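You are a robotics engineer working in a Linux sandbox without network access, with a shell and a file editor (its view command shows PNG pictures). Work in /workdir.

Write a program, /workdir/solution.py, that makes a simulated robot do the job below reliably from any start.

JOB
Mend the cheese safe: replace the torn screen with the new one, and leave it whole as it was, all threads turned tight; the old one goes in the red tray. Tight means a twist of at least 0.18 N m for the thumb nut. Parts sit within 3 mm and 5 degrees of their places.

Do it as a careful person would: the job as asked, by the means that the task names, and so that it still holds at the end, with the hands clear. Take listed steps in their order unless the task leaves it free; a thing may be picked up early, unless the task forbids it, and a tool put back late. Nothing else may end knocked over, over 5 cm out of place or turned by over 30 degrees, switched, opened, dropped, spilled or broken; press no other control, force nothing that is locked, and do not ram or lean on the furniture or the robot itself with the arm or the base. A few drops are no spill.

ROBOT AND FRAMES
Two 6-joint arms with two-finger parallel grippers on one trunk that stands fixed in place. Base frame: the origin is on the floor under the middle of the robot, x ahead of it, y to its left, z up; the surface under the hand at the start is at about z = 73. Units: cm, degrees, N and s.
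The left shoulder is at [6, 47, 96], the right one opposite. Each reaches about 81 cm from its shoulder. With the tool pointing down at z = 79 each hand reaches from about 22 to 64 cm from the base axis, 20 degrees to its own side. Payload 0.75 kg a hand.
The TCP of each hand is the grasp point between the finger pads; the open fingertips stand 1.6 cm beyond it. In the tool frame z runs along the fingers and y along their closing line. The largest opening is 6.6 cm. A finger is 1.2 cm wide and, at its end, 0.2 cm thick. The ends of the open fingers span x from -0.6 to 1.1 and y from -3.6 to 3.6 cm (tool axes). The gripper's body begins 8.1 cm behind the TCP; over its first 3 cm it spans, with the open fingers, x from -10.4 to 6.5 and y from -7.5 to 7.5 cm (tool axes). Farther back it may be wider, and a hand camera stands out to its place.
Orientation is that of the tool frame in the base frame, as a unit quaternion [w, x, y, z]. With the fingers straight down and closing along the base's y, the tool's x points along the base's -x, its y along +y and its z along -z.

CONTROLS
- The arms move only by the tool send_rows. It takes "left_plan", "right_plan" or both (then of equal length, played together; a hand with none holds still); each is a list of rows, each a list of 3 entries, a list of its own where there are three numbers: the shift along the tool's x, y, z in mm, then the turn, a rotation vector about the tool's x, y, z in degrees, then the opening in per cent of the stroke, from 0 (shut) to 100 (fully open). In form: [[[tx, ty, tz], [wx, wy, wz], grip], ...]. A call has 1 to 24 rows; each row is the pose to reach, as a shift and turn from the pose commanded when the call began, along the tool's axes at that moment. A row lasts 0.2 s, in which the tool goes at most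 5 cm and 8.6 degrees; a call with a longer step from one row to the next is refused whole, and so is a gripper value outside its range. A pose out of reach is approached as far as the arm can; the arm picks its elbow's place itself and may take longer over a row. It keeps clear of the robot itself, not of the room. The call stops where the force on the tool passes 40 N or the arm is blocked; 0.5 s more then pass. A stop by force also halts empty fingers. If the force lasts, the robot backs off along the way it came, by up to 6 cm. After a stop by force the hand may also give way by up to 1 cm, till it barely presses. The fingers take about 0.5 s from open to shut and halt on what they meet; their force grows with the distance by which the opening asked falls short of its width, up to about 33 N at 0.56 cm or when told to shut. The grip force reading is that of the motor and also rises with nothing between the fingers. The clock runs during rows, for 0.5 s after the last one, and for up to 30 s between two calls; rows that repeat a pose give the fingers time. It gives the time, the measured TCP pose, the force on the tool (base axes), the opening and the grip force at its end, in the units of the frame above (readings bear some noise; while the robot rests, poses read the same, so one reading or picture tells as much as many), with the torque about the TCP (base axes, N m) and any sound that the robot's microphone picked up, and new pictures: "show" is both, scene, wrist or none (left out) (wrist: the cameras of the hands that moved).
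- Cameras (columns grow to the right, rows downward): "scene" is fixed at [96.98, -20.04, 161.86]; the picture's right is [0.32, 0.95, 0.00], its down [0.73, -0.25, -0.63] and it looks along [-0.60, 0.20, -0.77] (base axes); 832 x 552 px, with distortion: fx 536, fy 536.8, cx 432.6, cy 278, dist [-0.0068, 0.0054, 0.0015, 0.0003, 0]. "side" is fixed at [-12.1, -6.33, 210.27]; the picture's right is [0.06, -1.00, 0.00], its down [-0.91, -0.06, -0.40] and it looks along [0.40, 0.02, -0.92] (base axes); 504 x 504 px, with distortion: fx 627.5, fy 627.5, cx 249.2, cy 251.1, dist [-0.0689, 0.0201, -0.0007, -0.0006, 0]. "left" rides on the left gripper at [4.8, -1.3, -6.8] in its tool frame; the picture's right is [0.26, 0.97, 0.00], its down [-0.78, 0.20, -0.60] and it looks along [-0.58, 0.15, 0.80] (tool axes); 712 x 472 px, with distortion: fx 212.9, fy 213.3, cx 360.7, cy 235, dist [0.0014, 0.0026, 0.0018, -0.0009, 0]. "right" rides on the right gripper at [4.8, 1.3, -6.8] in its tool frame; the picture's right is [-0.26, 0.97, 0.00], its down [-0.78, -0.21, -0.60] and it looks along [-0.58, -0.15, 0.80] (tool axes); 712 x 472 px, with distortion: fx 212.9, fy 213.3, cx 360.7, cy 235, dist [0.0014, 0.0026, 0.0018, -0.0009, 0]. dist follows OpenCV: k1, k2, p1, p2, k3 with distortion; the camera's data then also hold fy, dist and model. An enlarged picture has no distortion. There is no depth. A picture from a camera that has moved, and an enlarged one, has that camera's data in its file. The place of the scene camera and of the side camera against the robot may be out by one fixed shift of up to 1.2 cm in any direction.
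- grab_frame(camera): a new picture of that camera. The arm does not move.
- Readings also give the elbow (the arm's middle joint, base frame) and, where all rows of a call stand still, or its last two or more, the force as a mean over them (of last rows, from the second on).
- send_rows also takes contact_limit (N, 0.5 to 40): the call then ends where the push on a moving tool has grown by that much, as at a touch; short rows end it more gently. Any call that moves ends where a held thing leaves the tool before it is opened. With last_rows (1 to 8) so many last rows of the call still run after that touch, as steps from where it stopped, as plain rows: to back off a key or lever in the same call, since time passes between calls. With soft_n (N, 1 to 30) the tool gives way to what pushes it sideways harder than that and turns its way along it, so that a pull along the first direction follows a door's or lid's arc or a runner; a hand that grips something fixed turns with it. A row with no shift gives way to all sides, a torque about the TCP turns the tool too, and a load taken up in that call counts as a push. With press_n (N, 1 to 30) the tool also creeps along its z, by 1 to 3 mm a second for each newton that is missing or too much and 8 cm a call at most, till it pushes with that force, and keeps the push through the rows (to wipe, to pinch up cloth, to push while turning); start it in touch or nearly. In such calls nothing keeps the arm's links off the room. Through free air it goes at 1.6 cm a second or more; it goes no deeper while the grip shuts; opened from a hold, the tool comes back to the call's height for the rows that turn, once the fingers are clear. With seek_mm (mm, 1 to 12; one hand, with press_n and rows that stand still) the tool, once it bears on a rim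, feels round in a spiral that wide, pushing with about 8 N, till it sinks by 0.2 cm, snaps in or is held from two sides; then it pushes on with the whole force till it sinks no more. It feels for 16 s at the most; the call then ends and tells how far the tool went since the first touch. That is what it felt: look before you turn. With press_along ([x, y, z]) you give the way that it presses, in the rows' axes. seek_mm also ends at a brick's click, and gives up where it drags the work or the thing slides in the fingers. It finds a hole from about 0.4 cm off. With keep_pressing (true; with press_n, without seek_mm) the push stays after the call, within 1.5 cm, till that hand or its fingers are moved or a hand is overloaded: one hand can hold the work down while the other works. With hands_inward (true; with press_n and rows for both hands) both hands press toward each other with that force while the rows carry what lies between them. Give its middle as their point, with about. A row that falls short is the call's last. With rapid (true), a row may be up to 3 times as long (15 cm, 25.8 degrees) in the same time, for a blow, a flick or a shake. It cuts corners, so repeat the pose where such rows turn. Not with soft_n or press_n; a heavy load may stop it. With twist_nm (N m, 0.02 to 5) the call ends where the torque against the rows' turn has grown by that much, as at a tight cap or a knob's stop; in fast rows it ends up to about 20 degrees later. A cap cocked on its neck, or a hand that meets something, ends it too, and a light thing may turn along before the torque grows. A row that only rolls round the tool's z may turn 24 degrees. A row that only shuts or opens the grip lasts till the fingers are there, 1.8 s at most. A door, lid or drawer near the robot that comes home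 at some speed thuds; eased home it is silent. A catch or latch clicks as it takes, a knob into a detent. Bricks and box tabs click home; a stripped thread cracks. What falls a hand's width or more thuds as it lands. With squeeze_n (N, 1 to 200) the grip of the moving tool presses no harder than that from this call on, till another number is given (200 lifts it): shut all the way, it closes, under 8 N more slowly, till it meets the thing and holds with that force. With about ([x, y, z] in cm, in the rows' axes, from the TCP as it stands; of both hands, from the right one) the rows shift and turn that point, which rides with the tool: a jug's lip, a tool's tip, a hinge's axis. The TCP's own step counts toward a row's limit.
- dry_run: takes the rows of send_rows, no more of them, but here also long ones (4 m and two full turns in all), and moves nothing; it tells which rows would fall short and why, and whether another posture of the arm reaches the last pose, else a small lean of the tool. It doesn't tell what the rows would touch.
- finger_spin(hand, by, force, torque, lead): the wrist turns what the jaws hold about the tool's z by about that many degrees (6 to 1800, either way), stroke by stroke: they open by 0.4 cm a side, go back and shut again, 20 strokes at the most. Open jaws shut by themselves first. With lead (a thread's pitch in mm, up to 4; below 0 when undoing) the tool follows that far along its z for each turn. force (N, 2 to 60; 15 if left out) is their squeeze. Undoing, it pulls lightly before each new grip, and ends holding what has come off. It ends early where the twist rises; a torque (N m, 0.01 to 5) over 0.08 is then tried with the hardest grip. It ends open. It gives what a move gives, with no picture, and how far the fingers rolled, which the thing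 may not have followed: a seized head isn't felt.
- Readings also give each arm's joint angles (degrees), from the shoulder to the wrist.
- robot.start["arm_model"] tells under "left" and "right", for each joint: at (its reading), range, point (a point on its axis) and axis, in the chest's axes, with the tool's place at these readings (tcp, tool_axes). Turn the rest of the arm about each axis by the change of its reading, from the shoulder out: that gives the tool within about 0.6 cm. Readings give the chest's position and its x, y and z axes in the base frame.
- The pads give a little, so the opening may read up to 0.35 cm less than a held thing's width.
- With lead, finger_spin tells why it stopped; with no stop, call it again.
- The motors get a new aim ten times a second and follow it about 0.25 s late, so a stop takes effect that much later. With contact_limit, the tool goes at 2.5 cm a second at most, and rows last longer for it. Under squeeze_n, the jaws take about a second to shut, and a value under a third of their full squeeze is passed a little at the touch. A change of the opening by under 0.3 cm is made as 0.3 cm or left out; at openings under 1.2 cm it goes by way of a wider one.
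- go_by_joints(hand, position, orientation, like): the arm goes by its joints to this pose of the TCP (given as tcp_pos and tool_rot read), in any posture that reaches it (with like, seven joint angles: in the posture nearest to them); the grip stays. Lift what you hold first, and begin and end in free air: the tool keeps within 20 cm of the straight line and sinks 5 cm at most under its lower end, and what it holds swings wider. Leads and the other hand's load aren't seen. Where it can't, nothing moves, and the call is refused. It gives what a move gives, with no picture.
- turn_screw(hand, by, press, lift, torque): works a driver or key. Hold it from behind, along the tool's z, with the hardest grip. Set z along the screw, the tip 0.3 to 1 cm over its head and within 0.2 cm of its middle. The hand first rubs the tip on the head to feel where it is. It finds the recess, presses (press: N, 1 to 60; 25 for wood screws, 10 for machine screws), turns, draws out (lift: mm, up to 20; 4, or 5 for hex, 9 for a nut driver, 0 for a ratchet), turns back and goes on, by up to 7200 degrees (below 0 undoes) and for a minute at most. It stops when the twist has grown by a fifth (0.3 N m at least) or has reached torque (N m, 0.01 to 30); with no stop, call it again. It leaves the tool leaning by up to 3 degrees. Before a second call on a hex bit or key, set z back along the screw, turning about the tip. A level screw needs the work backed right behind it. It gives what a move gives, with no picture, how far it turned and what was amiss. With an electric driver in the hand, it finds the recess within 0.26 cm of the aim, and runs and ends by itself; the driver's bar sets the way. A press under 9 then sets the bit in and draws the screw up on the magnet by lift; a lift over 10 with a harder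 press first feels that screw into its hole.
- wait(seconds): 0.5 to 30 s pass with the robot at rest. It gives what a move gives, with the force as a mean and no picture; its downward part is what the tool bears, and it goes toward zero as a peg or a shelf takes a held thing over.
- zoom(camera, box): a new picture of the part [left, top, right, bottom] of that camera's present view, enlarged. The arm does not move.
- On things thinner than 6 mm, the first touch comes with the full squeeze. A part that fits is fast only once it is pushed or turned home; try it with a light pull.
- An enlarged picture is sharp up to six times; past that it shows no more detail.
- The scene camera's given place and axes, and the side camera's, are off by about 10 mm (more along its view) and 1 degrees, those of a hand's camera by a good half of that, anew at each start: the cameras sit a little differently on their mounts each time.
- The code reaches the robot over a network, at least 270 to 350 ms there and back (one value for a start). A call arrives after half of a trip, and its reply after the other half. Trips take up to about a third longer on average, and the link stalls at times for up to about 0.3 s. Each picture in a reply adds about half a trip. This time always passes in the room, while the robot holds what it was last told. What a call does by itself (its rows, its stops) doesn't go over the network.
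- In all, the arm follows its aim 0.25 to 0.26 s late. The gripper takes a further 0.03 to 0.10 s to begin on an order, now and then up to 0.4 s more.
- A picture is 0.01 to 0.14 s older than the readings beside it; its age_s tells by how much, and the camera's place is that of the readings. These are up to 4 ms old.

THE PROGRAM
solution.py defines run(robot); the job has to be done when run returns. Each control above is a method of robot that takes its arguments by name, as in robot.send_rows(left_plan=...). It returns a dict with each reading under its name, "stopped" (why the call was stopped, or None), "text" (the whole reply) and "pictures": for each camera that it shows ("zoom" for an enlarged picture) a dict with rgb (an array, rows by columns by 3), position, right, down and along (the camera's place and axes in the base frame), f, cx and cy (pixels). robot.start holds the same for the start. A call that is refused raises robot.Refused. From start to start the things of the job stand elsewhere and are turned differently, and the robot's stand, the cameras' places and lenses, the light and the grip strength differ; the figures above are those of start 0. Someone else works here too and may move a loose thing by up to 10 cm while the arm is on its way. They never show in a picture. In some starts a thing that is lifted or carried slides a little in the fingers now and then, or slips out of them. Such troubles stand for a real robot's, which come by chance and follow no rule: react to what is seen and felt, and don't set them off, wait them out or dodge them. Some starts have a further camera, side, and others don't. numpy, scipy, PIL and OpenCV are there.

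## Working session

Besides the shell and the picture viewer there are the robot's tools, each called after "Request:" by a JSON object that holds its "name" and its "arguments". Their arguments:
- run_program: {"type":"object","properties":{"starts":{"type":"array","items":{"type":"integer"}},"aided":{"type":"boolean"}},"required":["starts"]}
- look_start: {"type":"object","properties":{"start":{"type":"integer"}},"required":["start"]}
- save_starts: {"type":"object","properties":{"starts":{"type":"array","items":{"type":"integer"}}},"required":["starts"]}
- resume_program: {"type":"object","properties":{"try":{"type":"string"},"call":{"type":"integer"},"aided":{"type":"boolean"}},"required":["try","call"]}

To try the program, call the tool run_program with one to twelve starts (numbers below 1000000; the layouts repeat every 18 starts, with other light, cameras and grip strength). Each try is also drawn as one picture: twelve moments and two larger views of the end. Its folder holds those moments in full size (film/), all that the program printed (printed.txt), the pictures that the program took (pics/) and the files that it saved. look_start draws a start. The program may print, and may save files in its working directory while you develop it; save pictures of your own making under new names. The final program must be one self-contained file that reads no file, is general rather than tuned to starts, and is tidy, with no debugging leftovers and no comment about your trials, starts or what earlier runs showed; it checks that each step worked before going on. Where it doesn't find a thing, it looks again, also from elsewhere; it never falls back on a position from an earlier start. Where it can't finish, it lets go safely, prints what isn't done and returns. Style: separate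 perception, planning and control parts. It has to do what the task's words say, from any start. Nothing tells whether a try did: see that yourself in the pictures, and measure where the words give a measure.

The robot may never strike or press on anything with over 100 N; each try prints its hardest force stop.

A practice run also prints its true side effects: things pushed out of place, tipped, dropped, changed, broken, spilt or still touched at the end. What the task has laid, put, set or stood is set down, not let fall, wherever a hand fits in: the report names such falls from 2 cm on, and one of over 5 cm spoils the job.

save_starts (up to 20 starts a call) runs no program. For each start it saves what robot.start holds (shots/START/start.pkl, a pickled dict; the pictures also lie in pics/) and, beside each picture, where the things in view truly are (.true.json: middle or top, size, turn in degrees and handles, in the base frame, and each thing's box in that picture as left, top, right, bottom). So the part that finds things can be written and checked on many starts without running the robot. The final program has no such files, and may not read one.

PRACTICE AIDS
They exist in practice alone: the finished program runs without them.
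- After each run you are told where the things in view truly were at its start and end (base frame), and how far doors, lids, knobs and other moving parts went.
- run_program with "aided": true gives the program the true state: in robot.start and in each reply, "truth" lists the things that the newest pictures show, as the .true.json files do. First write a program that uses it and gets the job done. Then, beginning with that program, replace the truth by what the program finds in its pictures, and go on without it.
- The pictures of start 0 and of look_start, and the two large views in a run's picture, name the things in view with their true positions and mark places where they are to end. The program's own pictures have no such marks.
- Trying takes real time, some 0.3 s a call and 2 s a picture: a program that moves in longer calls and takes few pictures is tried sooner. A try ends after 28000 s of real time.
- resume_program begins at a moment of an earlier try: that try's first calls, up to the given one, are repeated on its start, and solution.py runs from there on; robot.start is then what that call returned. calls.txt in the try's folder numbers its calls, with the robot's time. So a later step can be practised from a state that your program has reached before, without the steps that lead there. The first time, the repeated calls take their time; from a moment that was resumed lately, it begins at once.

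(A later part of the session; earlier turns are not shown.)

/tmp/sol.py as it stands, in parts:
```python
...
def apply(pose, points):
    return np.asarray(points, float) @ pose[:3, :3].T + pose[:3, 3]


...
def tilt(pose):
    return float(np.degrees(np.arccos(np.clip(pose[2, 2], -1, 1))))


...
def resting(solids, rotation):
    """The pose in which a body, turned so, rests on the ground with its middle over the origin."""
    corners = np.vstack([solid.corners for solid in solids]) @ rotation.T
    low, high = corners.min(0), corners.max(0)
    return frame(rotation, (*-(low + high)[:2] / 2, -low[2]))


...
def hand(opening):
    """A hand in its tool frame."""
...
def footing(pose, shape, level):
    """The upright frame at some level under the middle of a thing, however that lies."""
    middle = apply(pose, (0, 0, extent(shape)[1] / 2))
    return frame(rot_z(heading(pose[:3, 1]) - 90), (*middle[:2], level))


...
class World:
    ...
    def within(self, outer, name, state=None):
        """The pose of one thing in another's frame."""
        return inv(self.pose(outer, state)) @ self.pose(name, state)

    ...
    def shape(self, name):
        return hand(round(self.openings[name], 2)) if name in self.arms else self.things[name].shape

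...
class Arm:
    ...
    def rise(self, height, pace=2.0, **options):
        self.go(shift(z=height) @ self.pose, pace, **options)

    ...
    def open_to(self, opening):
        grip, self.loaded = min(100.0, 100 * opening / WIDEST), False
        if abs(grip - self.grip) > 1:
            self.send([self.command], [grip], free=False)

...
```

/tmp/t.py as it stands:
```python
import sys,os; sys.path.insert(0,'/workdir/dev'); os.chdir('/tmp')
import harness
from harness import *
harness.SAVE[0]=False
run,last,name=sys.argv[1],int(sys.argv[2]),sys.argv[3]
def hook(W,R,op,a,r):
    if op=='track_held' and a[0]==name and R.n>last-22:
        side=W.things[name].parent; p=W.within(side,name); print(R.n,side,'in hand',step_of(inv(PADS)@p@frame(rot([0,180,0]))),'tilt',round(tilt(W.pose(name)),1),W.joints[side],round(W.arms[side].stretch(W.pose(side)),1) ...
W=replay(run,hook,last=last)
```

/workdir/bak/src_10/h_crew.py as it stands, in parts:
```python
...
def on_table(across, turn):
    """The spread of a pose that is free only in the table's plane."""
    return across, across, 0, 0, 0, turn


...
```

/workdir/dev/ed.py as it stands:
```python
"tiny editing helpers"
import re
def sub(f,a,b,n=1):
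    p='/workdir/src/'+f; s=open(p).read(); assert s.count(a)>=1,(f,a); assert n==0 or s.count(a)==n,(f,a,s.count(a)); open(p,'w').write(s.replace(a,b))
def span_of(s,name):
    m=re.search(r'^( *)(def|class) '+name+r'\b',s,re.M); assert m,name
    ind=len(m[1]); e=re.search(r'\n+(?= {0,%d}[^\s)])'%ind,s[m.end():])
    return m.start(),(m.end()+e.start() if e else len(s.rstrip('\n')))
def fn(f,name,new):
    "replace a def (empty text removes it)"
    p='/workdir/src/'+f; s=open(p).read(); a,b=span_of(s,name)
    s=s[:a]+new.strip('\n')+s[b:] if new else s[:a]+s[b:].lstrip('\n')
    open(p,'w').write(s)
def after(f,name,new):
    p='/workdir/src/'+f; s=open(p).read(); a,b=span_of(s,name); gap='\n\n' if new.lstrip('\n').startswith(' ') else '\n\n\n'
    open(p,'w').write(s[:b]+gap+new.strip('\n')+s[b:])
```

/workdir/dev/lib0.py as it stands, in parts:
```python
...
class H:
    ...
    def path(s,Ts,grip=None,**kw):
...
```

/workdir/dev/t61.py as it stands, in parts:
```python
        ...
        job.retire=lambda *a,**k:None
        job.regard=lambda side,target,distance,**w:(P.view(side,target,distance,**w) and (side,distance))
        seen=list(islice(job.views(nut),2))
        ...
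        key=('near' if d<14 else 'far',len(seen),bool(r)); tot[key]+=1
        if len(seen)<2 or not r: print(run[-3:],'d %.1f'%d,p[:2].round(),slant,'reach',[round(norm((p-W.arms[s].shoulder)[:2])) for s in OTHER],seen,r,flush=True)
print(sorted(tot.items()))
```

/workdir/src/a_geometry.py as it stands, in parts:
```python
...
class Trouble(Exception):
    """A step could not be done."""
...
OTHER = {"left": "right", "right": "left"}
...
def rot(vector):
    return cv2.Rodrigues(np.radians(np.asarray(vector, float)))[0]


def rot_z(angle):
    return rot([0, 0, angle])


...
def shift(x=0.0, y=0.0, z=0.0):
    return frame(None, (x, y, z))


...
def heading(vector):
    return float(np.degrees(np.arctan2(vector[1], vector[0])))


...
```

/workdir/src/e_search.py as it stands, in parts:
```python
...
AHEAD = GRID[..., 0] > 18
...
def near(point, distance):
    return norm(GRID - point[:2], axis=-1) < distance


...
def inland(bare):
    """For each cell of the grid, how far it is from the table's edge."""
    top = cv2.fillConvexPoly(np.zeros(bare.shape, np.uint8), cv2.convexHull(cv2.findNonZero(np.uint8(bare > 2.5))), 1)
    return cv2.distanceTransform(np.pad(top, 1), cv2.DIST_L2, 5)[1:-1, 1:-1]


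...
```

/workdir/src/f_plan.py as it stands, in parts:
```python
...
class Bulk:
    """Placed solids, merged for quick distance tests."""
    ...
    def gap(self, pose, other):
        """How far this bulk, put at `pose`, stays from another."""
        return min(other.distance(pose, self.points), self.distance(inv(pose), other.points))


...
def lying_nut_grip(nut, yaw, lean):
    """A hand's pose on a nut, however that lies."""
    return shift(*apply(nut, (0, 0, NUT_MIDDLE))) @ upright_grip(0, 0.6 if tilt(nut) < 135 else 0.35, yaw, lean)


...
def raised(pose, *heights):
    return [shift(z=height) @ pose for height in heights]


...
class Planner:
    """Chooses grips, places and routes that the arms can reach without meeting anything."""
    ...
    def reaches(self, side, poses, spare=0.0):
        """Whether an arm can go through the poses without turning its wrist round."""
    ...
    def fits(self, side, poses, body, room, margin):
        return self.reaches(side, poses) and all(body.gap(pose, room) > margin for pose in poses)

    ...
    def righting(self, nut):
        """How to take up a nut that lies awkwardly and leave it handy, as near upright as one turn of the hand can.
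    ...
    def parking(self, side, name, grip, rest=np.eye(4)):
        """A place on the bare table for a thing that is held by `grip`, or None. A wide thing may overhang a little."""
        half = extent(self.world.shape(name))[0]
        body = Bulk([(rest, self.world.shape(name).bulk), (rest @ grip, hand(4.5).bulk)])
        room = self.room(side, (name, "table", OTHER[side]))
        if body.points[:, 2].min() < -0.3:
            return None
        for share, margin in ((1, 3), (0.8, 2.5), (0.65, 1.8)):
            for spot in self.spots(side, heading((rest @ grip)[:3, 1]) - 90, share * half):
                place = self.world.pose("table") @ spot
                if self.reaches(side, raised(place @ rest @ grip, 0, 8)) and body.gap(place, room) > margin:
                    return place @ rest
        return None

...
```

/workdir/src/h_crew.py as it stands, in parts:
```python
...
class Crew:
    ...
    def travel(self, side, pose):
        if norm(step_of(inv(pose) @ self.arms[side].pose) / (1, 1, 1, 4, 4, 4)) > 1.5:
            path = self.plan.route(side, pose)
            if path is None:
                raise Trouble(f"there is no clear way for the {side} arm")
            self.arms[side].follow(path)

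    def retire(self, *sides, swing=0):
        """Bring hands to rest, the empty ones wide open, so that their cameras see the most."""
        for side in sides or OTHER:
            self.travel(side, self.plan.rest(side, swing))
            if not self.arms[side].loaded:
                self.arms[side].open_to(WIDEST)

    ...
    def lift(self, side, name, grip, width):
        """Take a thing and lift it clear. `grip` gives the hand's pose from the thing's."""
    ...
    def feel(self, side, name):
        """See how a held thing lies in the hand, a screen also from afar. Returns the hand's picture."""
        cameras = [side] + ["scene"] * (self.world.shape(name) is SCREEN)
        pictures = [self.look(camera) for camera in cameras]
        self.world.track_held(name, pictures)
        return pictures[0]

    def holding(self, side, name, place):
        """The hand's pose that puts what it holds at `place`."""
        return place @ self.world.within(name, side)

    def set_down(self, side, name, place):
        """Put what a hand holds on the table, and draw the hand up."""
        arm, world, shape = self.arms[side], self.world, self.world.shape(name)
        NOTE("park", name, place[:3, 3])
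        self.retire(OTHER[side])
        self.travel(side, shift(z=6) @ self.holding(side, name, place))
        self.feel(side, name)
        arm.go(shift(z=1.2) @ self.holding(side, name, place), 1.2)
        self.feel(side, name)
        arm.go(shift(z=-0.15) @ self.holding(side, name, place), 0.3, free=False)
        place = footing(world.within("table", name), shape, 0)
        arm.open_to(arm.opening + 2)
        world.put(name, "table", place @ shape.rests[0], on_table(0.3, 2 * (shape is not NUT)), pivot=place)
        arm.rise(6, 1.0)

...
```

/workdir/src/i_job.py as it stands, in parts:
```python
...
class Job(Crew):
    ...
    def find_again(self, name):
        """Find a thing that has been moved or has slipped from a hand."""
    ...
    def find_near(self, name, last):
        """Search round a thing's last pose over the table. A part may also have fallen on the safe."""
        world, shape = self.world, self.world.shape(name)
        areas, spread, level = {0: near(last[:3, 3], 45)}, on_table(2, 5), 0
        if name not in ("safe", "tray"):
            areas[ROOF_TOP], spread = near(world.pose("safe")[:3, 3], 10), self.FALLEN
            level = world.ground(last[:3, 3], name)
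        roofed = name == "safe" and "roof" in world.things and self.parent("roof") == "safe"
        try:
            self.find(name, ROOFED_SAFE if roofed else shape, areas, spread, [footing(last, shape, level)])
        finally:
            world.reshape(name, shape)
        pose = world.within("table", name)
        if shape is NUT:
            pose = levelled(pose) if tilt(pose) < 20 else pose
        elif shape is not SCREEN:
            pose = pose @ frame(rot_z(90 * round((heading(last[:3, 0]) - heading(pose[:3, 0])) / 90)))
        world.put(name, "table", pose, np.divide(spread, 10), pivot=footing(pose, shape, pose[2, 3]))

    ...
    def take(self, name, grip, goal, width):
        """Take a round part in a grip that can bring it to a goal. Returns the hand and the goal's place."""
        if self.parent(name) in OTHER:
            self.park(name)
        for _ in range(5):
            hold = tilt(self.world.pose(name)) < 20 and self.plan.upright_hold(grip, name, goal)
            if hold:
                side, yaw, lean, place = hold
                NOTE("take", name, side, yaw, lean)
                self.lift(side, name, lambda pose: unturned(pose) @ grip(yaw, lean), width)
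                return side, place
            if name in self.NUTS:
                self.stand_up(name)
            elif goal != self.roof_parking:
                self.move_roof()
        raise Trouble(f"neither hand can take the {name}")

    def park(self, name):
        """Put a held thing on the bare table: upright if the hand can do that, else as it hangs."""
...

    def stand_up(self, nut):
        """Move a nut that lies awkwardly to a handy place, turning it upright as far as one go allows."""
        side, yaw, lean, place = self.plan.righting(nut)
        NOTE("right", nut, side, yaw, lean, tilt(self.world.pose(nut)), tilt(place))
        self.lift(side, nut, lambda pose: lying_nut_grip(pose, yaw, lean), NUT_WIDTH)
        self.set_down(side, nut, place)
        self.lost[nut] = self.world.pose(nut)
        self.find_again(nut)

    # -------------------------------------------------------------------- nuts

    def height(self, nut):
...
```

```bash
cd /workdir && cat dev/t49.py; for r in runs/0{3,4}*_start*; do [ -f $r/log.txt ] || continue; if grep -q "left the tool\|found .* nut\|INJECT" $r/log.txt; then echo "$(basename $r) | $(grep -c INJECT $r/log.txt) inj | $(grep "left the tool" $r/log.txt | grep -c '!!') | $(grep -m2 "^n[0-9]* t[0-9.]* found .* nut" $r/log.txt | cut -c1-110 | tr '\n' ';') | $(tail -1 $r/printed.txt | cut -c1-60)"; fi; done | head -60; ls -d runs/0{3,4}*_start* | wc -l
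```

```text
"natural slips: what, how long after the grasp"
import sys,glob,re
seen=set()
for f in sorted(glob.glob('/workdir/runs/*/log.txt')):
    g=None; step=None; L=open(f).read().split('\n'); run=f.split('/')[-2]
    for i,l in enumerate(L):
        if l.startswith('== '): step=l.split()[1]
        m=re.match(r'n(\d+) t([\d.]+) grasp (.*?) (left|right)',l)
        if m: g=m
        if 'held thing left' in l and l.startswith('  !!'):
            nx=next((x for x in L[i+1:i+3] if re.match(r'n\d+ t',x)),'')
            t=float(re.match(r'n\d+ t([\d.]+)',nx)[1]) if nx else None
            fd=next((x for x in L[i+1:i+900] if ' found ' in x),'')
            print(run,'step',step,g and g[3],'dt',t and g and round(t-float(g[2]),1),'|',' '.join(fd.split()[3:])[:70])
030_start0 | 0 inj | 1 |  | 
030_start1 | 0 inj | 1 |  | 
030_start12 | 0 inj | 2 | n134 t279.3 found first nut safe [44.13 13.01 90.08  0.03 -0.06 49.91] 0.07; | 
030_start17 | 0 inj | 1 | n585 t1360.8 found first nut table [ 46.28 -17.43  72.86   0.     0.   -49.57] 0.0; | 
030_start8 | 0 inj | 3 | n415 t817.4 found second nut table [ 32.36  21.12  73.53 -20.76  31.78  48.07] 36.81;n446 t911.1 found second nut table [  50.03   46.96   73.12   -0.     -0.   -128.11] 0.0; | 
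032_start22 | 1 inj | 0 |  | FAILED 6 lay the torn screen in the tray Moved('the torn scr
032_start24 | 1 inj | 0 |  | FAILED 7 put in the new screen Moved('the new screen is not 
032_start26 | 1 inj | 0 |  | 
032_start27 | 1 inj | 0 | n536 t1218.0 found second nut table [45.02 18.95 73.96 -3.21 92.6   4.3 ] 92.63; | FAILED 9 screw the second nut back on Trouble('neither hand 
032_start28 | 0 inj | 2 | n130 t294.6 found first nut table [ 46.04  -3.87  90.35 -85.51  56.55  86.93] 89.36;n162 t378.7 found first nut table [ 34.1   22.85  72.91   0.     0.   -89.31] 0.0; | 
032_start29 | 1 inj | 0 |  | FAILED 7 put in the new screen Stopped('the left arm stopped
032_start31 | 1 inj | 1 |  | FAILED 6 lay the torn screen in the tray Stopped('the right 
032_start32 | 0 inj | 0 | n607 t1460.1 found first nut table [ 34.81  47.24  73.13   0.     0.   -88.63] 0.0; | 
032_start35 | 0 inj | 0 | n565 t1294.0 found first nut table [ 50.75 -24.01  72.82  -0.    -0.   -91.11] 0.0;n591 t1356.7 found first nut table [  43.88  -19.05   72.87   -0.     -0.   -153.22] 0.0; | 
034_start113 | 0 inj | 1 |  | 
034_start114 | 0 inj | 3 | n212 t513.4 found second nut safe [32.   13.07 89.74  0.13  0.26  7.05] 0.29; | 
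034_start122 | 0 inj | 1 |  | 
036_start183 | 0 inj | 1 |  | 
036_start185 | 0 inj | 1 |  | 
036_start191 | 0 inj | 1 |  | 
036_start196 | 0 inj | 1 | n97 t206.6 found first nut table [ 53.74   8.69  89.34   0.     0.   -89.32] 0.0; | FAILED 2 take off the first nut Stopped('the left arm stoppe
037_start198 | 0 inj | 1 |  | 
037_start201 | 0 inj | 1 |  | 
037_start205 | 0 inj | 1 |  | 
037_start207 | 0 inj | 3 | n181 t427.4 found second nut safe [24.88  2.89 89.66  0.09  0.13  8.62] 0.16;n492 t1064.7 found second nut table [42.33 23.54 72.87  0.    0.   39.  ] 0.0; | 
038_start230 | 0 inj | 1 |  | 
039_start211 | 0 inj | 1 |  | core.Stopped: the left arm stopped in row 6 (left hand): the
039_start216 | 0 inj | 1 |  | core.Stopped: the left arm stopped in row 6 (left hand): the
040_start210 | 0 inj | 2 |  | 
040_start231 | 0 inj | 1 |  | 
041_start218 | 0 inj | 1 |  | 
041_start230 | 0 inj | 1 |  | FAILED 9 screw the second nut back on Trouble('the second nu
041_start235 | 0 inj | 1 | n182 t427.7 found first nut safe [55.85 -0.55 89.78 -0.04  0.02  2.61] 0.04; | 
106
```

```bash
cd /workdir && python dev/t49.py | cut -c1-130 | tail -50
```

```text
013_start8 step 4 None dt None | 
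021_start10 step 10 None dt None | 
023_start2 step 11 first nut dt 3.3 | first nut [ 50.35 -46.93 72.86 0.81 -0.12 -90. ]
028_start10 step 7 new screen dt 665.3 | 
028_start14 step 3 second nut dt 12.5 | 
028_start17 step 4 roof dt 3.5 | 
028_start6 step 10 second nut dt 540.7 | 
028_start6 step 10 second nut dt 581.4 | 
028_start6 step 10 second nut dt 633.8 | 
028_start6 step 10 second nut dt 711.9 | 
028_start6 step 10 second nut dt 809.1 | 
029_start5 step 8 roof dt 6.6 | roof [ 42.72 6.86 72.4 4.35 -12.79 -0.19]
030_start0 step 9 second nut dt 228.9 | 
030_start1 step 8 roof dt 3.7 | roof table [48.02 54.86 72.89 -0.13 0.09 15.43] 0.15
030_start12 step 2 first nut dt 3.4 | first nut safe [44.13 13.01 90.08 0.03 -0.06 49.91] 0.07
030_start12 step 2 first nut dt 55.5 | torn screen table [ 72.22 -20.74 74.05 -39.36 -84.29 -38.45] 90.69
030_start17 step 10 first nut dt 3.0 | first nut table [ 46.28 -17.43 72.86 0. 0. -49.57] 0.0
030_start8 step 9 second nut dt 3.2 | second nut table [ 32.36 21.12 73.53 -20.76 31.78 48.07] 36.81
030_start8 step 9 second nut dt 183.6 | first nut table [ 35.94 -38.51 73.14 -0. -0. -91.01] 0.0
030_start8 step 10 first nut dt 3.4 | first nut table [ 39.63 -39.28 74.81 131.68 121.92 0.16] 179.45
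032_start28 step 3 second nut dt 3.1 | second nut safe [ 40.35 17.02 89.89 0.11 0.28 -35.71] 0.3
032_start28 step 3 second nut dt 51.5 | torn screen table [ 61.08 -21.12 73.53 17.2 -88.33 17.48] 89.52
032_start31 step 4 roof dt 3.0 | roof safe [42.67 2.97 88.08 -0.01 0.16 13.43] 0.16
034_start113 step 5 torn screen dt 3.3 | torn screen safe [ 38.29 8.63 75.12 -0.1 -0.2 -18.3 ] 0.22
034_start114 step 3 second nut dt 4.7 | second nut safe [32. 13.07 89.74 0.13 0.26 7.05] 0.29
034_start114 step 3 second nut dt 57.2 | roof table [40.06 5.36 90.39 0.11 0.18 15.61] 0.21
034_start114 step 4 roof dt 8.3 | roof table [40.06 5.36 90.39 0.11 0.18 15.61] 0.21
034_start122 step 9 second nut dt 331.9 | 
036_start183 step 10 first nut dt 260.4 | 
036_start185 step 8 roof dt 7.5 | roof table [50.86 40.68 72.74 0.09 -0.12 28.01] 0.15
036_start191 step 5 torn screen dt 4.8 | torn screen safe [ 33.58 6.68 75.31 -0.1 -0.32 -26.11] 0.33
036_start196 step 2 first nut dt 17.1 | 
037_start198 step 9 second nut dt 234.3 | 
037_start201 step 9 second nut dt 196.4 | 
037_start205 step 8 roof dt 3.6 | roof table [ 45.7 53.06 72.94 -0.05 0.12 104.41] 0.12
037_start207 step 3 second nut dt 5.3 | second nut safe [24.88 2.89 89.66 0.09 0.13 8.62] 0.16
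037_start207 step 3 second nut dt 58.1 | torn screen table [ 28.97 -28.89 73.84 123.4 -8.97 122.49] 90.42
037_start207 step 9 second nut dt 7.8 | second nut table [42.33 23.54 72.87 0. 0. 39. ] 0.0
038_start230 step 8 roof dt 7.0 | roof table [60.15 27.54 73.23 -0.27 0. 90.35] 0.24
039_start211 step end None dt None | 
039_start216 step end None dt None | 
040_start210 step end None dt None | 
040_start210 step end None dt None | 
040_start231 step end None dt None | 
041_start218 step 4 roof dt 15.4 | roof table [ 67.84 -35.05 72.84 0.01 0.13 -14.74] 0.13
041_start230 step 9 second nut dt 7.9 | 
041_start235 step 2 first nut dt 3.4 | first nut safe [55.85 -0.55 89.78 -0.04 0.02 2.61] 0.04
```

```bash
cd /workdir && cat > /tmp/e1.py <<'E'
import sys; sys.path.insert(0,'/workdir/dev')
from ed import *
fn('f_plan.py','righting','''    def righting(self, nut):
        """How to take up a nut that lies awkwardly and leave it handy, as near upright as one turn of the hand can.

        Returns an arm, its grip's yaw and lean, and the place. A grip aslant of the nut's rim is the last resort.
        """
        pose, body, options = self.world.pose(nut), Bulk([(np.eye(4), hand(3.8).bulk)]), []
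        for side in OTHER:
            room = self.room(side, (nut, *OTHER))
            for yaw, lean in product(heading(pose[:3, 2]) + np.arange(0, 360, 10), range(-30, 49, 6)):
                taking, (ahead, aside, up) = lying_nut_grip(pose, yaw, lean), rot_z(-yaw) @ pose[:3, 2]
                if self.fits(side, raised(taking, 0, self.LIFT), body, room, 0):
                    for slant in heading((up, ahead)) + np.array([-360, 0, 360]):
                        last = np.clip(lean + slant, -30, 48)
                        cost = max(abs(slant + lean - last), 10) + (abs(lean) + abs(last)) / 30 + 200 * abs(aside)
                        options.append((cost - 3 * min(body.gap(shift(z=1) @ taking, room), 1), side, yaw, lean, last))
        for _, side, yaw, lean, last in sorted(options)[:30]:
            rest = resting(NUT.solids, rot([0, lean - last, 0]) @ rot_z(-yaw) @ pose[:3, :3])
            place = self.parking(side, nut, inv(pose) @ lying_nut_grip(pose, yaw, lean), rest)
            if place is not None:
                return side, yaw, lean, place
        raise Trouble(f"neither hand can take the {nut}")
''')
E
python /tmp/e1.py; grep -n "def heading" -A3 src/a_geometry.py; sed -i 's/(side,distance))/(side[0],int(distance)))/' dev/t61.py; time python dev/t61.py 8 runs/041_start*
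```

```text
77:def heading(vector):
78-    return float(np.degrees(np.arctan2(vector[1], vector[0])))
79-
80-
216 d 13.1 [55. 26.] 44 reach [53, 88] [('l', 25), ('l', 9)] None
216 d 17.2 [64.  2.] 44 reach [73, 75] [('r', 15), ('l', 25)] None
216 d 11.4 [58.  5.] 180 reach [66, 73] [('r', 9), ('r', 15)] None
216 d 18.6 [65.  6.] 44 reach [71, 79] [('l', 25), ('l', 25)] None
218 d 11.3 [33.  6.] 180 reach [49, 59] [('l', 15), ('l', 9)] None
218 d 15.6 [59. -2.] 44 reach [72, 69] [('r', 15), ('r', 15)] None
218 d 19.4 [ 62. -10.] 44 reach [80, 67] [('r', 25), ('r', 9)] None
218 d 10.5 [ 38. -11.] 44 reach [66, 48] [('r', 15), ('r', 9)] None
223 d 34.3 [76. 13.] 180 reach [78, 93] [('l', 9), ('l', 9)] None
223 d 10.4 [31.  6.] 180 reach [48, 58] [('l', 25), ('l', 25)] None
223 d 10.4 [48. 17.] 90 reach [51, 76] [('l', 15), ('l', 9)] None
223 d 11.0 [57. -2.] 180 reach [71, 68] [('r', 25), ('r', 9)] None
225 d 11.7 [ 23. -14.] 180 reach [63, 38] [('r', 25), ('r', 15)] None
230 d 10.2 [54.  9.] 0 reach [61, 73] [('r', 15), ('r', 15)] None
230 d 14.3 [31. 19.] 44 reach [37, 71] [('l', 9), ('l', 9)] None
232 d 10.6 [33.  7.] 44 reach [48, 61] [('l', 25), ('l', 25)] None
232 d 10.9 [33. 18.] 44 reach [40, 70] [('l', 15), ('l', 9)] None
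232 d 11.8 [55. 16.] 44 reach [58, 80] [('l', 15), ('l', 15)] None
232 d 13.2 [38. -3.] 44 reach [60, 54] [('r', 9), ('r', 9)] None
235 d 13.3 [61.  9.] 0 reach [67, 78] [('l', 15), ('l', 15)] None
235 d 10.3 [58.  3.] 180 reach [68, 72] [] None
240 d 11.0 [53.  2.] 44 reach [65, 68] [('l', 25), ('l', 25)] None
240 d 14.9 [57. -2.] 44 reach [71, 69] [('r', 25), ('r', 9)] None
240 d 10.7 [52.  6.] 90 reach [61, 70] [('l', 25), ('l', 25)] None
240 d 11.1 [53.  2.] 44 reach [65, 68] [('l', 25), ('l', 25)] None
240 d 14.0 [57. -2.] 0 reach [70, 68] [('r', 25), ('r', 9)] None
242 d 11.9 [55.  3.] 90 reach [66, 70] [('l', 25), ('l', 9)] None
242 d 12.8 [56.  2.] 180 reach [67, 70] [('l', 25), ('l', 9)] None
242 d 11.8 [55.  3.] 180 reach [66, 70] [('l', 25), ('l', 9)] None
245 d 11.8 [52. -0.] 0 reach [66, 66] [('r', 15), ('r', 15)] None
245 d 12.8 [28.  7.] 180 reach [45, 59] [('l', 15), ('l', 15)] None
246 d 10.9 [32. 27.] 180 reach [33, 78] [('l', 15), ('l', 9)] None
246 d 10.3 [33. 25.] 180 reach [35, 77] [('l', 15), ('l', 9)] None
246 d 11.5 [41. 20.] 180 reach [44, 76] [('l', 25), ('l', 15)] None
251 d 10.6 [37. -9.] 180 reach [64, 49] [('r', 15), ('r', 9)] None
251 d 15.2 [55. 17.] 44 reach [57, 81] [('l', 15), ('l', 9)] None
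251 d 12.0 [52. 13.] 180 reach [58, 76] [('l', 25), ('l', 9)] None
251 d 10.3 [54. -6.] 0 reach [71, 63] [('r', 25), ('r', 9)] None
251 d 11.5 [31. -2.] 44 reach [55, 51] [('r', 25), ('r', 15)] None
[(('far', 2, False), 9), (('far', 2, True), 26), (('near', 0, False), 1), (('near', 2, False), 29), (('near', 2, True), 31)]
real	1m10.324s
user	1m10.135s
sys	0m0.175s
```

```bash
cd /workdir && python - <<'E'
s=open('dev/t61.py').read()
s=s.replace("        if len(seen)<2 or not r: print(","""        if not r:
            pose=W.pose(nut); body=Bulk([(np.eye(4),hand(3.8).bulk)]); best=(-99,)
            for side in OTHER:
                room=P.room(side,(nut,'table',*OTHER))
                for yaw,lean in product(range(0,360,10),range(-30,55,6)):
                    t=lying_nut_grip(pose,yaw,lean)
                    if P.reaches(side,[t],-1): 
                        g=body.gap(t,room)
                        if g>best[0]: best=(round(g,1),side,yaw,lean,P.reaches(side,raised(t,0,3.6)),round(body.gap(shift(z=3.6)@t,room),1),[n for n in W.things if n!=nut and W.shape(n).bulk and body.gap(t,Bulk([(W.pose(n),W.shape(n).bulk)]))<max(g+.01,0)])
            r=best; seen=''
        if len(seen)<2 or not r: print(""")
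open('dev/t62.py','w').write(s)
E
python dev/t62.py 8 runs/041_start*
```

```text
216 d 13.1 [55. 26.] 44 reach [53, 88]  (0.4, 'left', 130, -30, True, 0.7, ['holder'])
216 d 17.2 [64.  2.] 44 reach [73, 75]  (-99,)
216 d 11.4 [58.  5.] 180 reach [66, 73]  (-5.1, 'left', 150, -30, True, -6.8, ['safe'])
216 d 18.6 [65.  6.] 44 reach [71, 79]  (-99,)
218 d 11.3 [33.  6.] 180 reach [49, 59]  (-1.0, 'right', 180, -18, True, -1.0, ['safe'])
218 d 15.6 [59. -2.] 44 reach [72, 69]  (-6.3, 'right', 40, 42, True, -4.7, ['safe'])
218 d 19.4 [ 62. -10.] 44 reach [80, 67]  (0.5, 'right', 60, 42, True, 0.4, ['safe'])
218 d 10.5 [ 38. -11.] 44 reach [66, 48]  (0.5, 'right', 270, -30, True, -0.3, ['safe'])
223 d 34.3 [76. 13.] 180 reach [78, 93]  (-99,)
223 d 10.4 [31.  6.] 180 reach [48, 58]  (-0.4, 'right', 230, -30, True, -0.5, ['safe'])
223 d 10.4 [48. 17.] 90 reach [51, 76]  (0.3, 'left', 110, -30, True, -0.5, ['safe'])
223 d 11.0 [57. -2.] 180 reach [71, 68]  (-0.5, 'right', 60, 54, True, -0.5, ['safe'])
225 d 11.7 [ 23. -14.] 180 reach [63, 38]  (-0.7, 'right', 280, -30, True, -0.7, ['safe'])
230 d 10.2 [54.  9.] 0 reach [61, 73]  (-1.6, 'left', 270, 54, True, -1.6, ['safe'])
230 d 14.3 [31. 19.] 44 reach [37, 71]  (0.4, 'left', 120, -12, True, -0.1, ['safe', 'holder'])
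232 d 10.6 [33.  7.] 44 reach [48, 61]  (0.3, 'right', 230, -30, True, -0.5, ['safe'])
232 d 10.9 [33. 18.] 44 reach [40, 70]  (-0.1, 'left', 100, -30, True, -0.5, ['safe'])
232 d 11.8 [55. 16.] 44 reach [58, 80]  (0.3, 'left', 270, 54, True, 0.3, ['safe'])
232 d 13.2 [38. -3.] 44 reach [60, 54]  (2.4, 'right', 200, -30, True, 1.4, ['table', 'safe'])
235 d 13.3 [61.  9.] 0 reach [67, 78]  (-5.1, 'left', 300, 48, True, -4.5, ['safe'])
235 d 10.3 [58.  3.] 180 reach [68, 72]  (-5.4, 'left', 340, 54, True, -7.3, ['safe'])
240 d 11.0 [53.  2.] 44 reach [65, 68]  (-3.3, 'right', 70, 54, True, -3.3, ['safe'])
240 d 14.9 [57. -2.] 44 reach [71, 69]  (0.4, 'right', 60, 54, True, 0.4, ['safe'])
240 d 10.7 [52.  6.] 90 reach [61, 70]  (-4.3, 'left', 270, 54, True, -3.4, ['safe'])
240 d 11.1 [53.  2.] 44 reach [65, 68]  (-3.4, 'right', 70, 54, True, -3.4, ['safe'])
240 d 14.0 [57. -2.] 0 reach [70, 68]  (0.2, 'right', 60, 54, True, 0.3, ['safe'])
242 d 11.9 [55.  3.] 90 reach [66, 70]  (-0.2, 'left', 290, 54, True, -0.1, ['safe'])
242 d 12.8 [56.  2.] 180 reach [67, 70]  (-0.8, 'left', 290, 54, True, -0.8, ['safe'])
242 d 11.8 [55.  3.] 180 reach [66, 70]  (-0.2, 'left', 290, 54, True, 0.1, ['safe'])
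245 d 11.8 [52. -0.] 0 reach [66, 66]  (-2.9, 'right', 80, 54, True, -2.5, ['safe'])
245 d 12.8 [28.  7.] 180 reach [45, 59]  (-1.1, 'left', 130, -12, True, -1.0, ['safe'])
246 d 10.9 [32. 27.] 180 reach [33, 78]  (0.1, 'left', 90, -24, True, -0.3, ['holder'])
246 d 10.3 [33. 25.] 180 reach [35, 77]  (0.1, 'left', 40, -30, True, -0.3, ['safe'])
246 d 11.5 [41. 20.] 180 reach [44, 76]  (-0.1, 'left', 70, -24, True, -0.4, ['safe', 'holder'])
251 d 10.6 [37. -9.] 180 reach [64, 49]  (0.8, 'right', 280, -30, True, 0.1, ['table', 'safe'])
251 d 15.2 [55. 17.] 44 reach [57, 81]  (1.9, 'left', 90, -12, True, 1.9, ['table', 'holder'])
251 d 12.0 [52. 13.] 180 reach [58, 76]  (-0.3, 'left', 270, 48, True, 0.6, ['safe', 'holder'])
251 d 10.3 [54. -6.] 0 reach [71, 63]  (0.1, 'right', 80, 54, True, 0.1, ['safe'])
251 d 11.5 [31. -2.] 44 reach [55, 51]  (-0.7, 'right', 230, -24, True, -1.1, ['safe'])
[(('far', 2, False), 9), (('far', 2, True), 26), (('near', 0, False), 1), (('near', 2, False), 29), (('near', 2, True), 31)]
```

```bash
cd /workdir && cat > /tmp/e1.py <<'E'
import sys; sys.path.insert(0,'/workdir/dev')
from ed import *
fn('f_plan.py','righting','''    def righting(self, nut):
        """How to take up a nut that lies awkwardly and leave it handy, as near upright as one turn of the hand can.

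        Returns an arm, its grip's yaw and lean, and the place. A grip aslant of the nut's rim is the last resort.
        """
        pose, body, options = self.world.pose(nut), Bulk([(np.eye(4), hand(3.8).bulk)]), []
        for side in OTHER:
            room = self.room(side, (nut, "table", *OTHER))
            for yaw, lean in product(heading(pose[:3, 2]) + np.arange(0, 360, 6), range(-36, 53, 4)):
                taking, (ahead, aside, up) = lying_nut_grip(pose, yaw, lean), rot_z(-yaw) @ pose[:3, 2]
                if self.fits(side, raised(taking, 0, self.LIFT), body, room, -0.3):
                    cramped = 2 - min(2, *(body.gap(each, room) for each in raised(taking, 0, self.LIFT, 7)))
                    for slant in heading((up, ahead)) + np.array([-360, 0, 360]):
                        last = np.clip(lean + slant, -30, 48)
                        cost = max(abs(slant + lean - last), 10) + (lean ** 2 + last ** 2) / 500 + 200 * aside ** 2
                        options.append((cost + 15 * cramped ** 2, side, yaw, lean, last))
        for _, side, yaw, lean, last in sorted(options)[:30]:
            rest = resting(NUT.solids, rot([0, lean - last, 0]) @ rot_z(-yaw) @ pose[:3, :3])
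            place = self.parking(side, nut, inv(pose) @ lying_nut_grip(pose, yaw, lean), rest)
            if place is not None:
                return side, yaw, lean, place
        print('noparking',len(options))
        raise Trouble(f"neither hand can take the {nut}")
''')
E
python /tmp/e1.py; time python dev/t62.py 8 runs/041_start* | grep -v "noparking 0"
```

```text
216 d 17.2 [64.  2.] 44 reach [73, 75]  (-99,)
216 d 11.4 [58.  5.] 180 reach [66, 73]  (-5.1, 'left', 150, -30, True, -6.8, ['safe'])
216 d 18.6 [65.  6.] 44 reach [71, 79]  (-99,)
218 d 11.3 [33.  6.] 180 reach [49, 59]  (-1.0, 'right', 180, -18, True, -1.0, ['safe'])
218 d 15.6 [59. -2.] 44 reach [72, 69]  (-6.3, 'right', 40, 42, True, -4.7, ['safe'])
noparking 21
218 d 19.4 [ 62. -10.] 44 reach [80, 67]  (0.5, 'right', 60, 42, True, 0.4, ['safe'])
noparking 99
218 d 21.8 [ 64. -15.] 44 reach [85, 67]  (2.4, 'right', 40, 30, True, 3.0, ['table', 'tray'])
223 d 34.3 [76. 13.] 180 reach [78, 93]  (-99,)
225 d 11.7 [ 23. -14.] 180 reach [63, 38]  (-0.7, 'right', 280, -30, True, -0.7, ['safe'])
230 d 10.2 [54.  9.] 0 reach [61, 73]  (-1.6, 'left', 270, 54, True, -1.6, ['safe'])
noparking 30
232 d 10.6 [33.  7.] 44 reach [48, 61]  (0.3, 'right', 230, -30, True, -0.5, ['safe'])
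noparking 15
232 d 11.8 [55. 16.] 44 reach [58, 80]  (0.3, 'left', 270, 54, True, 0.3, ['safe'])
noparking 564
232 d 13.2 [38. -3.] 44 reach [60, 54]  (2.4, 'right', 200, -30, True, 1.4, ['table', 'safe'])
235 d 13.3 [61.  9.] 0 reach [67, 78]  (-5.1, 'left', 300, 48, True, -4.5, ['safe'])
235 d 10.3 [58.  3.] 180 reach [68, 72]  (-5.4, 'left', 340, 54, True, -7.3, ['safe'])
240 d 11.0 [53.  2.] 44 reach [65, 68]  (-3.3, 'right', 70, 54, True, -3.3, ['safe'])
240 d 10.7 [52.  6.] 90 reach [61, 70]  (-4.3, 'left', 270, 54, True, -3.4, ['safe'])
240 d 11.1 [53.  2.] 44 reach [65, 68]  (-3.4, 'right', 70, 54, True, -3.4, ['safe'])
noparking 96
240 d 11.6 [50. -4.] 44 reach [67, 61]  (1.1, 'right', 280, -30, True, 0.9, ['table', 'tray'])
242 d 11.9 [55.  3.] 90 reach [66, 70]  (-0.2, 'left', 290, 54, True, -0.1, ['safe'])
242 d 12.8 [56.  2.] 180 reach [67, 70]  (-0.8, 'left', 290, 54, True, -0.8, ['safe'])
245 d 11.8 [52. -0.] 0 reach [66, 66]  (-2.9, 'right', 80, 54, True, -2.5, ['safe'])
245 d 12.8 [28.  7.] 180 reach [45, 59]  (-1.1, 'left', 130, -12, True, -1.0, ['safe'])
251 d 11.5 [31. -2.] 44 reach [55, 51]  (-0.7, 'right', 230, -24, True, -1.1, ['safe'])
[(('far', 2, False), 6), (('far', 2, True), 29), (('near', 0, False), 1), (('near', 2, False), 17), (('near', 2, True), 43)]
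real	2m21.975s
user	2m21.750s
sys	0m0.124s
```

```bash
cd /workdir && grep -n "def between_pads" -A16 src/*.py | cut -d- -f3- ; grep -n "def footing" -A8 src/*.py| cut -d- -f3-; grep -n "def alike" -A10 src/*.py| cut -d- -f3-; grep -n "def draw_up" -A22 src/g_control.py| cut -d- -f2-; cat dev/stub.py
```

```text
src/d_world.py:67:def between_pads(pose, shape):
    """A held thing's pose in the tool frame, as the pads centre it and square it up."""
    axis, kept = (pose[:3, 0], (0, 1, 0)) if shape is SCREEN else (pose[:3, 2], (1, 0, 1))
    pose = PADS @ frame(rot(np.degrees(np.cross(axis, axis * kept / norm(axis * kept))))) @ inv(PADS) @ pose
    return shift(y=-pose[1, 3]) @ pose


def footing(pose, shape, level):
    """The upright frame at some level under the middle of a thing, however that lies."""
    middle = apply(pose, (0, 0, extent(shape)[1] / 2))
    return frame(rot_z(heading(pose[:3, 1]) - 90), (*middle[:2], level))


def alike(first, second, shape):
    """Whether two poses of a thing are turned the same way, as far as that can be seen."""
    change = inv(first) @ second
    return tilt(change) < 15 if shape is NUT else norm(turn_of(change)) < 10
src/d_world.py:74:def footing(pose, shape, level):
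    """The upright frame at some level under the middle of a thing, however that lies."""
    middle = apply(pose, (0, 0, extent(shape)[1] / 2))
    return frame(rot_z(heading(pose[:3, 1]) - 90), (*middle[:2], level))


def alike(first, second, shape):
    """Whether two poses of a thing are turned the same way, as far as that can be seen."""
    change = inv(first) @ second
src/d_world.py:80:def alike(first, second, shape):
    """Whether two poses of a thing are turned the same way, as far as that can be seen."""
    change = inv(first) @ second
    return tilt(change) < 15 if shape is NUT else norm(turn_of(change)) < 10


class World:
    """Where the hands, the cameras and the things truly are, as far as the pictures have shown.

    Each thing hangs from a parent at a nominal pose, with an unknown nudge about a pivot. Each arm has unknown
    fixed offsets in its joints, and some play that changes as it moves.
139:    def draw_up(self, height, pace):
        """Lift something out of its seat, making up for its weight."""
        target = shift(z=height) @ self.pose
        self.go(target, pace, free=False)
        self.settle(target, 0.3, 0.25)

    def settle(self, pose, across=0.07, upright=0.15, rounds=5):
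        """Correct what friction has left of a move through free air."""
        for _ in range(rounds):
            error = pose[:3, 3] - self.pose[:3, 3]
            if norm(error[:2]) < across and abs(error[2]) < upright and norm(turn_of(pose @ inv(self.pose))) < 0.7:
                break
            short = self.joints_for(pose) - self.joints
            short *= abs(short) > 0.05
            way = np.where(short, np.sign(short), self.way)
            aim = self.kinematics.inverse(self.command) + 0.9 * short + 0.8 * (way - self.way) * self.stick
            self.way = way
            self.send(self.rows_to(self.command, self.kinematics.forward(aim)), free=False)

    def make_up(self, aim, borne=0.0):
        """Lead the next moves by most of what the hand has missed a pose by, but for the height that it is borne up."""
        miss = self.joints - self.joints_for(shift(z=borne) @ aim)
        self.habits.mean[self.habits.slots["sag"]] += 0.7 * np.clip(miss, -1.5, 1.5)
import sys; sys.path.insert(0,'/workdir/dev')
from harness import *
def run(robot):
    auto(robot)
```

```bash
cd /workdir && cat > /tmp/e1.py <<'E'
import sys; sys.path.insert(0,'/workdir/dev')
from ed import *
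fn('f_plan.py','righting','''    def righting(self, nut):
        """How to take up a nut that lies awkwardly and leave it handy, as near upright as one turn of the hand can.

        Returns an arm, its grip's yaw and lean, and the place. A cramped grip, or one aslant of the rim, comes last.
        """
        pose, body, options = self.world.pose(nut), Bulk([(np.eye(4), hand(4.3).bulk)]), []
        for side in OTHER:
            room = self.room(side, (nut, "table", *OTHER))
            for yaw, lean in product(heading(pose[:3, 2]) + np.arange(0, 360, 6), (-36, *range(-30, 49, 6), 52)):
                taking, (ahead, aside, up) = lying_nut_grip(pose, yaw, lean), rot_z(-yaw) @ pose[:3, 2]
                if self.fits(side, raised(taking, 0, self.LIFT), body, room, -0.3):
                    gap = min(2, *(body.gap(each, room) for each in raised(taking, 0, self.LIFT, 7)))
                    risk = 15 * (2 - gap) ** 2 + 200 * aside ** 2 + 40 * (not -30 <= lean <= 48)
                    for slant in heading((up, ahead)) + np.array([-360, 0, 360]):
                        last = np.clip(lean + slant, -30, 48)
                        cost = max(abs(slant + lean - last), 10) + (lean ** 2 + last ** 2) / 500
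                        options.append((cost + risk, side, yaw, lean, last))
        for _, side, yaw, lean, last in sorted(options)[:30]:
            grip = inv(pose) @ lying_nut_grip(pose, yaw, lean)
            rest = resting(NUT.solids, rot([0, lean - last, 0]) @ rot_z(-yaw) @ pose[:3, :3])
            rest = shift(z=max(-apply(rest @ grip, body.points)[:, 2].min(), 0)) @ rest
            place = self.parking(side, nut, grip, rest)
            if place is not None:
                return side, yaw, lean, place
        raise Trouble(f"neither hand can take the {nut}")
''')
fn('h_crew.py','set_down','''    def set_down(self, side, name, place, grip=None):
        """Put what a hand holds on the table, as it is seen to lie in the hand or by a given grip. Then draw up."""
        arm, world, shape = self.arms[side], self.world, self.world.shape(name)

        def target(height):
            return shift(z=height) @ (self.holding(side, name, place) if grip is None else place @ grip)

        NOTE("park", name, place[:3, 3])
        self.retire(OTHER[side])
        self.travel(side, target(6))
        self.feel(side, name)
        arm.go(target(1.2), 1.2)
        self.feel(side, name)
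        arm.go(target(-0.15), 0.3, free=False)
        spot = footing(world.within("table", name), shape, 0)
        arm.open_to(arm.opening + 2)
        world.put(name, "table", spot @ shape.rests[0], on_table(0.3, 2 * (shape is not NUT)), pivot=spot)
        arm.rise(6, 1.0)
''')
fn('i_job.py','stand_up','''    def stand_up(self, nut):
        """Move a nut that lies awkwardly to a handy place, turning it upright as far as one go allows."""
        (side, yaw, lean, place), lying = self.plan.righting(nut), self.world.pose(nut)
        NOTE("right", nut, side, yaw, lean, tilt(lying), tilt(place))
        grip = inv(lying) @ lying_nut_grip(lying, yaw, lean)
        width = np.ptp(np.vstack([solid.corners for solid in NUT.solids]) @ grip[:3, 1])
        self.lift(side, nut, lambda pose: lying_nut_grip(pose, yaw, lean), width)
        self.set_down(side, nut, place, grip)
        self.lost[nut] = self.world.pose(nut)
        self.find_again(nut)
''')
sub('i_job.py','''        areas, spread, level = {0: near(last[:3, 3], 45)}, on_table(2, 5), 0
''','''        top = AHEAD if self.plan.bare is None else inland(self.plan.bare) > 0
        areas, spread, level = {0: near(last[:3, 3], 45) & top}, on_table(2, 5), 0
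''')
E
python /tmp/e1.py; time python dev/t62.py 8 runs/041_start* | tail -22; grep -n "def inland" -B8 -A5 src/e_search.py | head -0
```

```text
218 d 15.6 [59. -2.] 44 reach [72, 69]  (-6.3, 'right', 40, 42, True, -4.7, ['safe'])
218 d 19.4 [ 62. -10.] 44 reach [80, 67]  (0.5, 'right', 60, 42, True, 0.4, ['safe'])
218 d 21.8 [ 64. -15.] 44 reach [85, 67]  (2.4, 'right', 40, 30, True, 3.0, ['table', 'tray'])
223 d 34.3 [76. 13.] 180 reach [78, 93]  (-99,)
225 d 11.7 [ 23. -14.] 180 reach [63, 38]  (-0.7, 'right', 280, -30, True, -0.7, ['safe'])
230 d 10.2 [54.  9.] 0 reach [61, 73]  (-1.6, 'left', 270, 54, True, -1.6, ['safe'])
232 d 10.6 [33.  7.] 44 reach [48, 61]  (0.3, 'right', 230, -30, True, -0.5, ['safe'])
232 d 11.8 [55. 16.] 44 reach [58, 80]  (0.3, 'left', 270, 54, True, 0.3, ['safe'])
232 d 13.2 [38. -3.] 44 reach [60, 54]  (2.4, 'right', 200, -30, True, 1.4, ['table', 'safe'])
235 d 13.3 [61.  9.] 0 reach [67, 78]  (-5.1, 'left', 300, 48, True, -4.5, ['safe'])
235 d 10.3 [58.  3.] 180 reach [68, 72]  (-5.4, 'left', 340, 54, True, -7.3, ['safe'])
240 d 11.0 [53.  2.] 44 reach [65, 68]  (-3.3, 'right', 70, 54, True, -3.3, ['safe'])
240 d 10.7 [52.  6.] 90 reach [61, 70]  (-4.3, 'left', 270, 54, True, -3.4, ['safe'])
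240 d 11.1 [53.  2.] 44 reach [65, 68]  (-3.4, 'right', 70, 54, True, -3.4, ['safe'])
240 d 11.6 [50. -4.] 44 reach [67, 61]  (1.1, 'right', 280, -30, True, 0.9, ['table', 'tray'])
242 d 11.9 [55.  3.] 90 reach [66, 70]  (-0.2, 'left', 290, 54, True, -0.1, ['safe'])
242 d 12.8 [56.  2.] 180 reach [67, 70]  (-0.8, 'left', 290, 54, True, -0.8, ['safe'])
245 d 11.8 [52. -0.] 0 reach [66, 66]  (-2.9, 'right', 80, 54, True, -2.5, ['safe'])
245 d 12.8 [28.  7.] 180 reach [45, 59]  (-1.1, 'left', 130, -12, True, -1.0, ['safe'])
251 d 12.0 [52. 13.] 180 reach [58, 76]  (-0.3, 'left', 270, 48, True, 0.6, ['safe', 'holder'])
251 d 11.5 [31. -2.] 44 reach [55, 51]  (-0.7, 'right', 230, -24, True, -1.1, ['safe'])
[(('far', 2, False), 6), (('far', 2, True), 29), (('near', 0, False), 1), (('near', 2, False), 18), (('near', 2, True), 42)]
real	1m52.549s
user	1m52.339s
sys	0m0.191s
```

```bash
cd /workdir && python - <<'E'
s=open('dev/t62.py').read()
s=s.replace("        seen=[]\n","        if not any(norm(p[:2]-q)<1 for q in ([38,-3],[50,-4],[64,-15])): continue\n        pk=P.parking\n        def park(side,name,grip,rest):\n            body=Bulk([(rest,NUT.bulk),(rest@grip,hand(4.5).bulk)]); r=Planner.parking(P,side,name,grip,rest); print(side,round(tilt(rest)),round(180-tilt(rest@grip)),body.points[:,2].min(),apply(rest,NUT.bulk[0].corners)[:,2].min()); return r\n        P.parking=park\n")
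open('/tmp/t.py','w').write(s)
E
python /tmp/t.py 8 runs/041_start232 runs/041_start218 | awk 'NR%10==1' | head
```

```text
right 44 30 -0.36526352 -0.3652635237255199
right 38 30 -0.33608383 -0.3360838160826009
right 44 48 -0.36526352 -0.3652635237255199
232 d 13.2 [38. -3.] 44 reach [60, 54]  (2.4, 'right', 200, -30, True, 1.4, ['table', 'safe'])
right 31 48 -0.44561377 -0.4456137667772661
right 44 48 -0.36526352 -0.36526352372551985
right 95 30 -0.4035487 -0.40354869869976295
```

```bash
cd /workdir && cat > /tmp/e1.py <<'E'
import sys; sys.path.insert(0,'/workdir/dev')
from ed import *
sub('f_plan.py','''        if body.points[:, 2].min() < -0.3:
            return None
''','''        if under_hand(rest @ grip) < -0.3:
            return None
''')
sub('f_plan.py','''shift(z=max(-apply(rest @ grip, body.points)[:, 2].min(), 0)) @ rest''','''shift(z=max(-under_hand(rest @ grip), 0)) @ rest''')
after('f_plan.py','raised','''def under_hand(pose):
    """The height of the lowest point of an open hand."""
    return min(apply(pose, solid.corners)[:, 2].min() for solid in hand(4.5).bulk)
''')
E
python /tmp/e1.py; time python dev/t62.py 8 runs/041_start* | tail -1; python dev/build.py /tmp/sol.py | tail -3; cp dev/stub.py solution.py; sed -n 470,482p runs/041_start230/calls.txt | cut -c1-150; grep "^== 9" runs/041_start230/log.txt
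```

```text
[(('far', 2, False), 4), (('far', 2, True), 31), (('near', 0, False), 1), (('near', 2, False), 14), (('near', 2, True), 46)]
undefined []
unknown attrs []
long [] lines 2487
470 1106.8 s send_rows
471 1107.2 s grab_frame
472 1109.1 s send_rows
473 1109.5 s grab_frame
474 1112.5 s send_rows
475 1112.9 s grab_frame
476 1114.6 s send_rows
477 1117.0 s send_rows
478 1118.4 s wait
479 1120.3 s send_rows
480 1120.7 s grab_frame
481 1135.6 s send_rows
482 1135.9 s grab_frame
== 9 screw the second nut back on n461 t1088.5 real 2039
real	1m51.291s
user	1m51.168s
sys	0m0.176s
```

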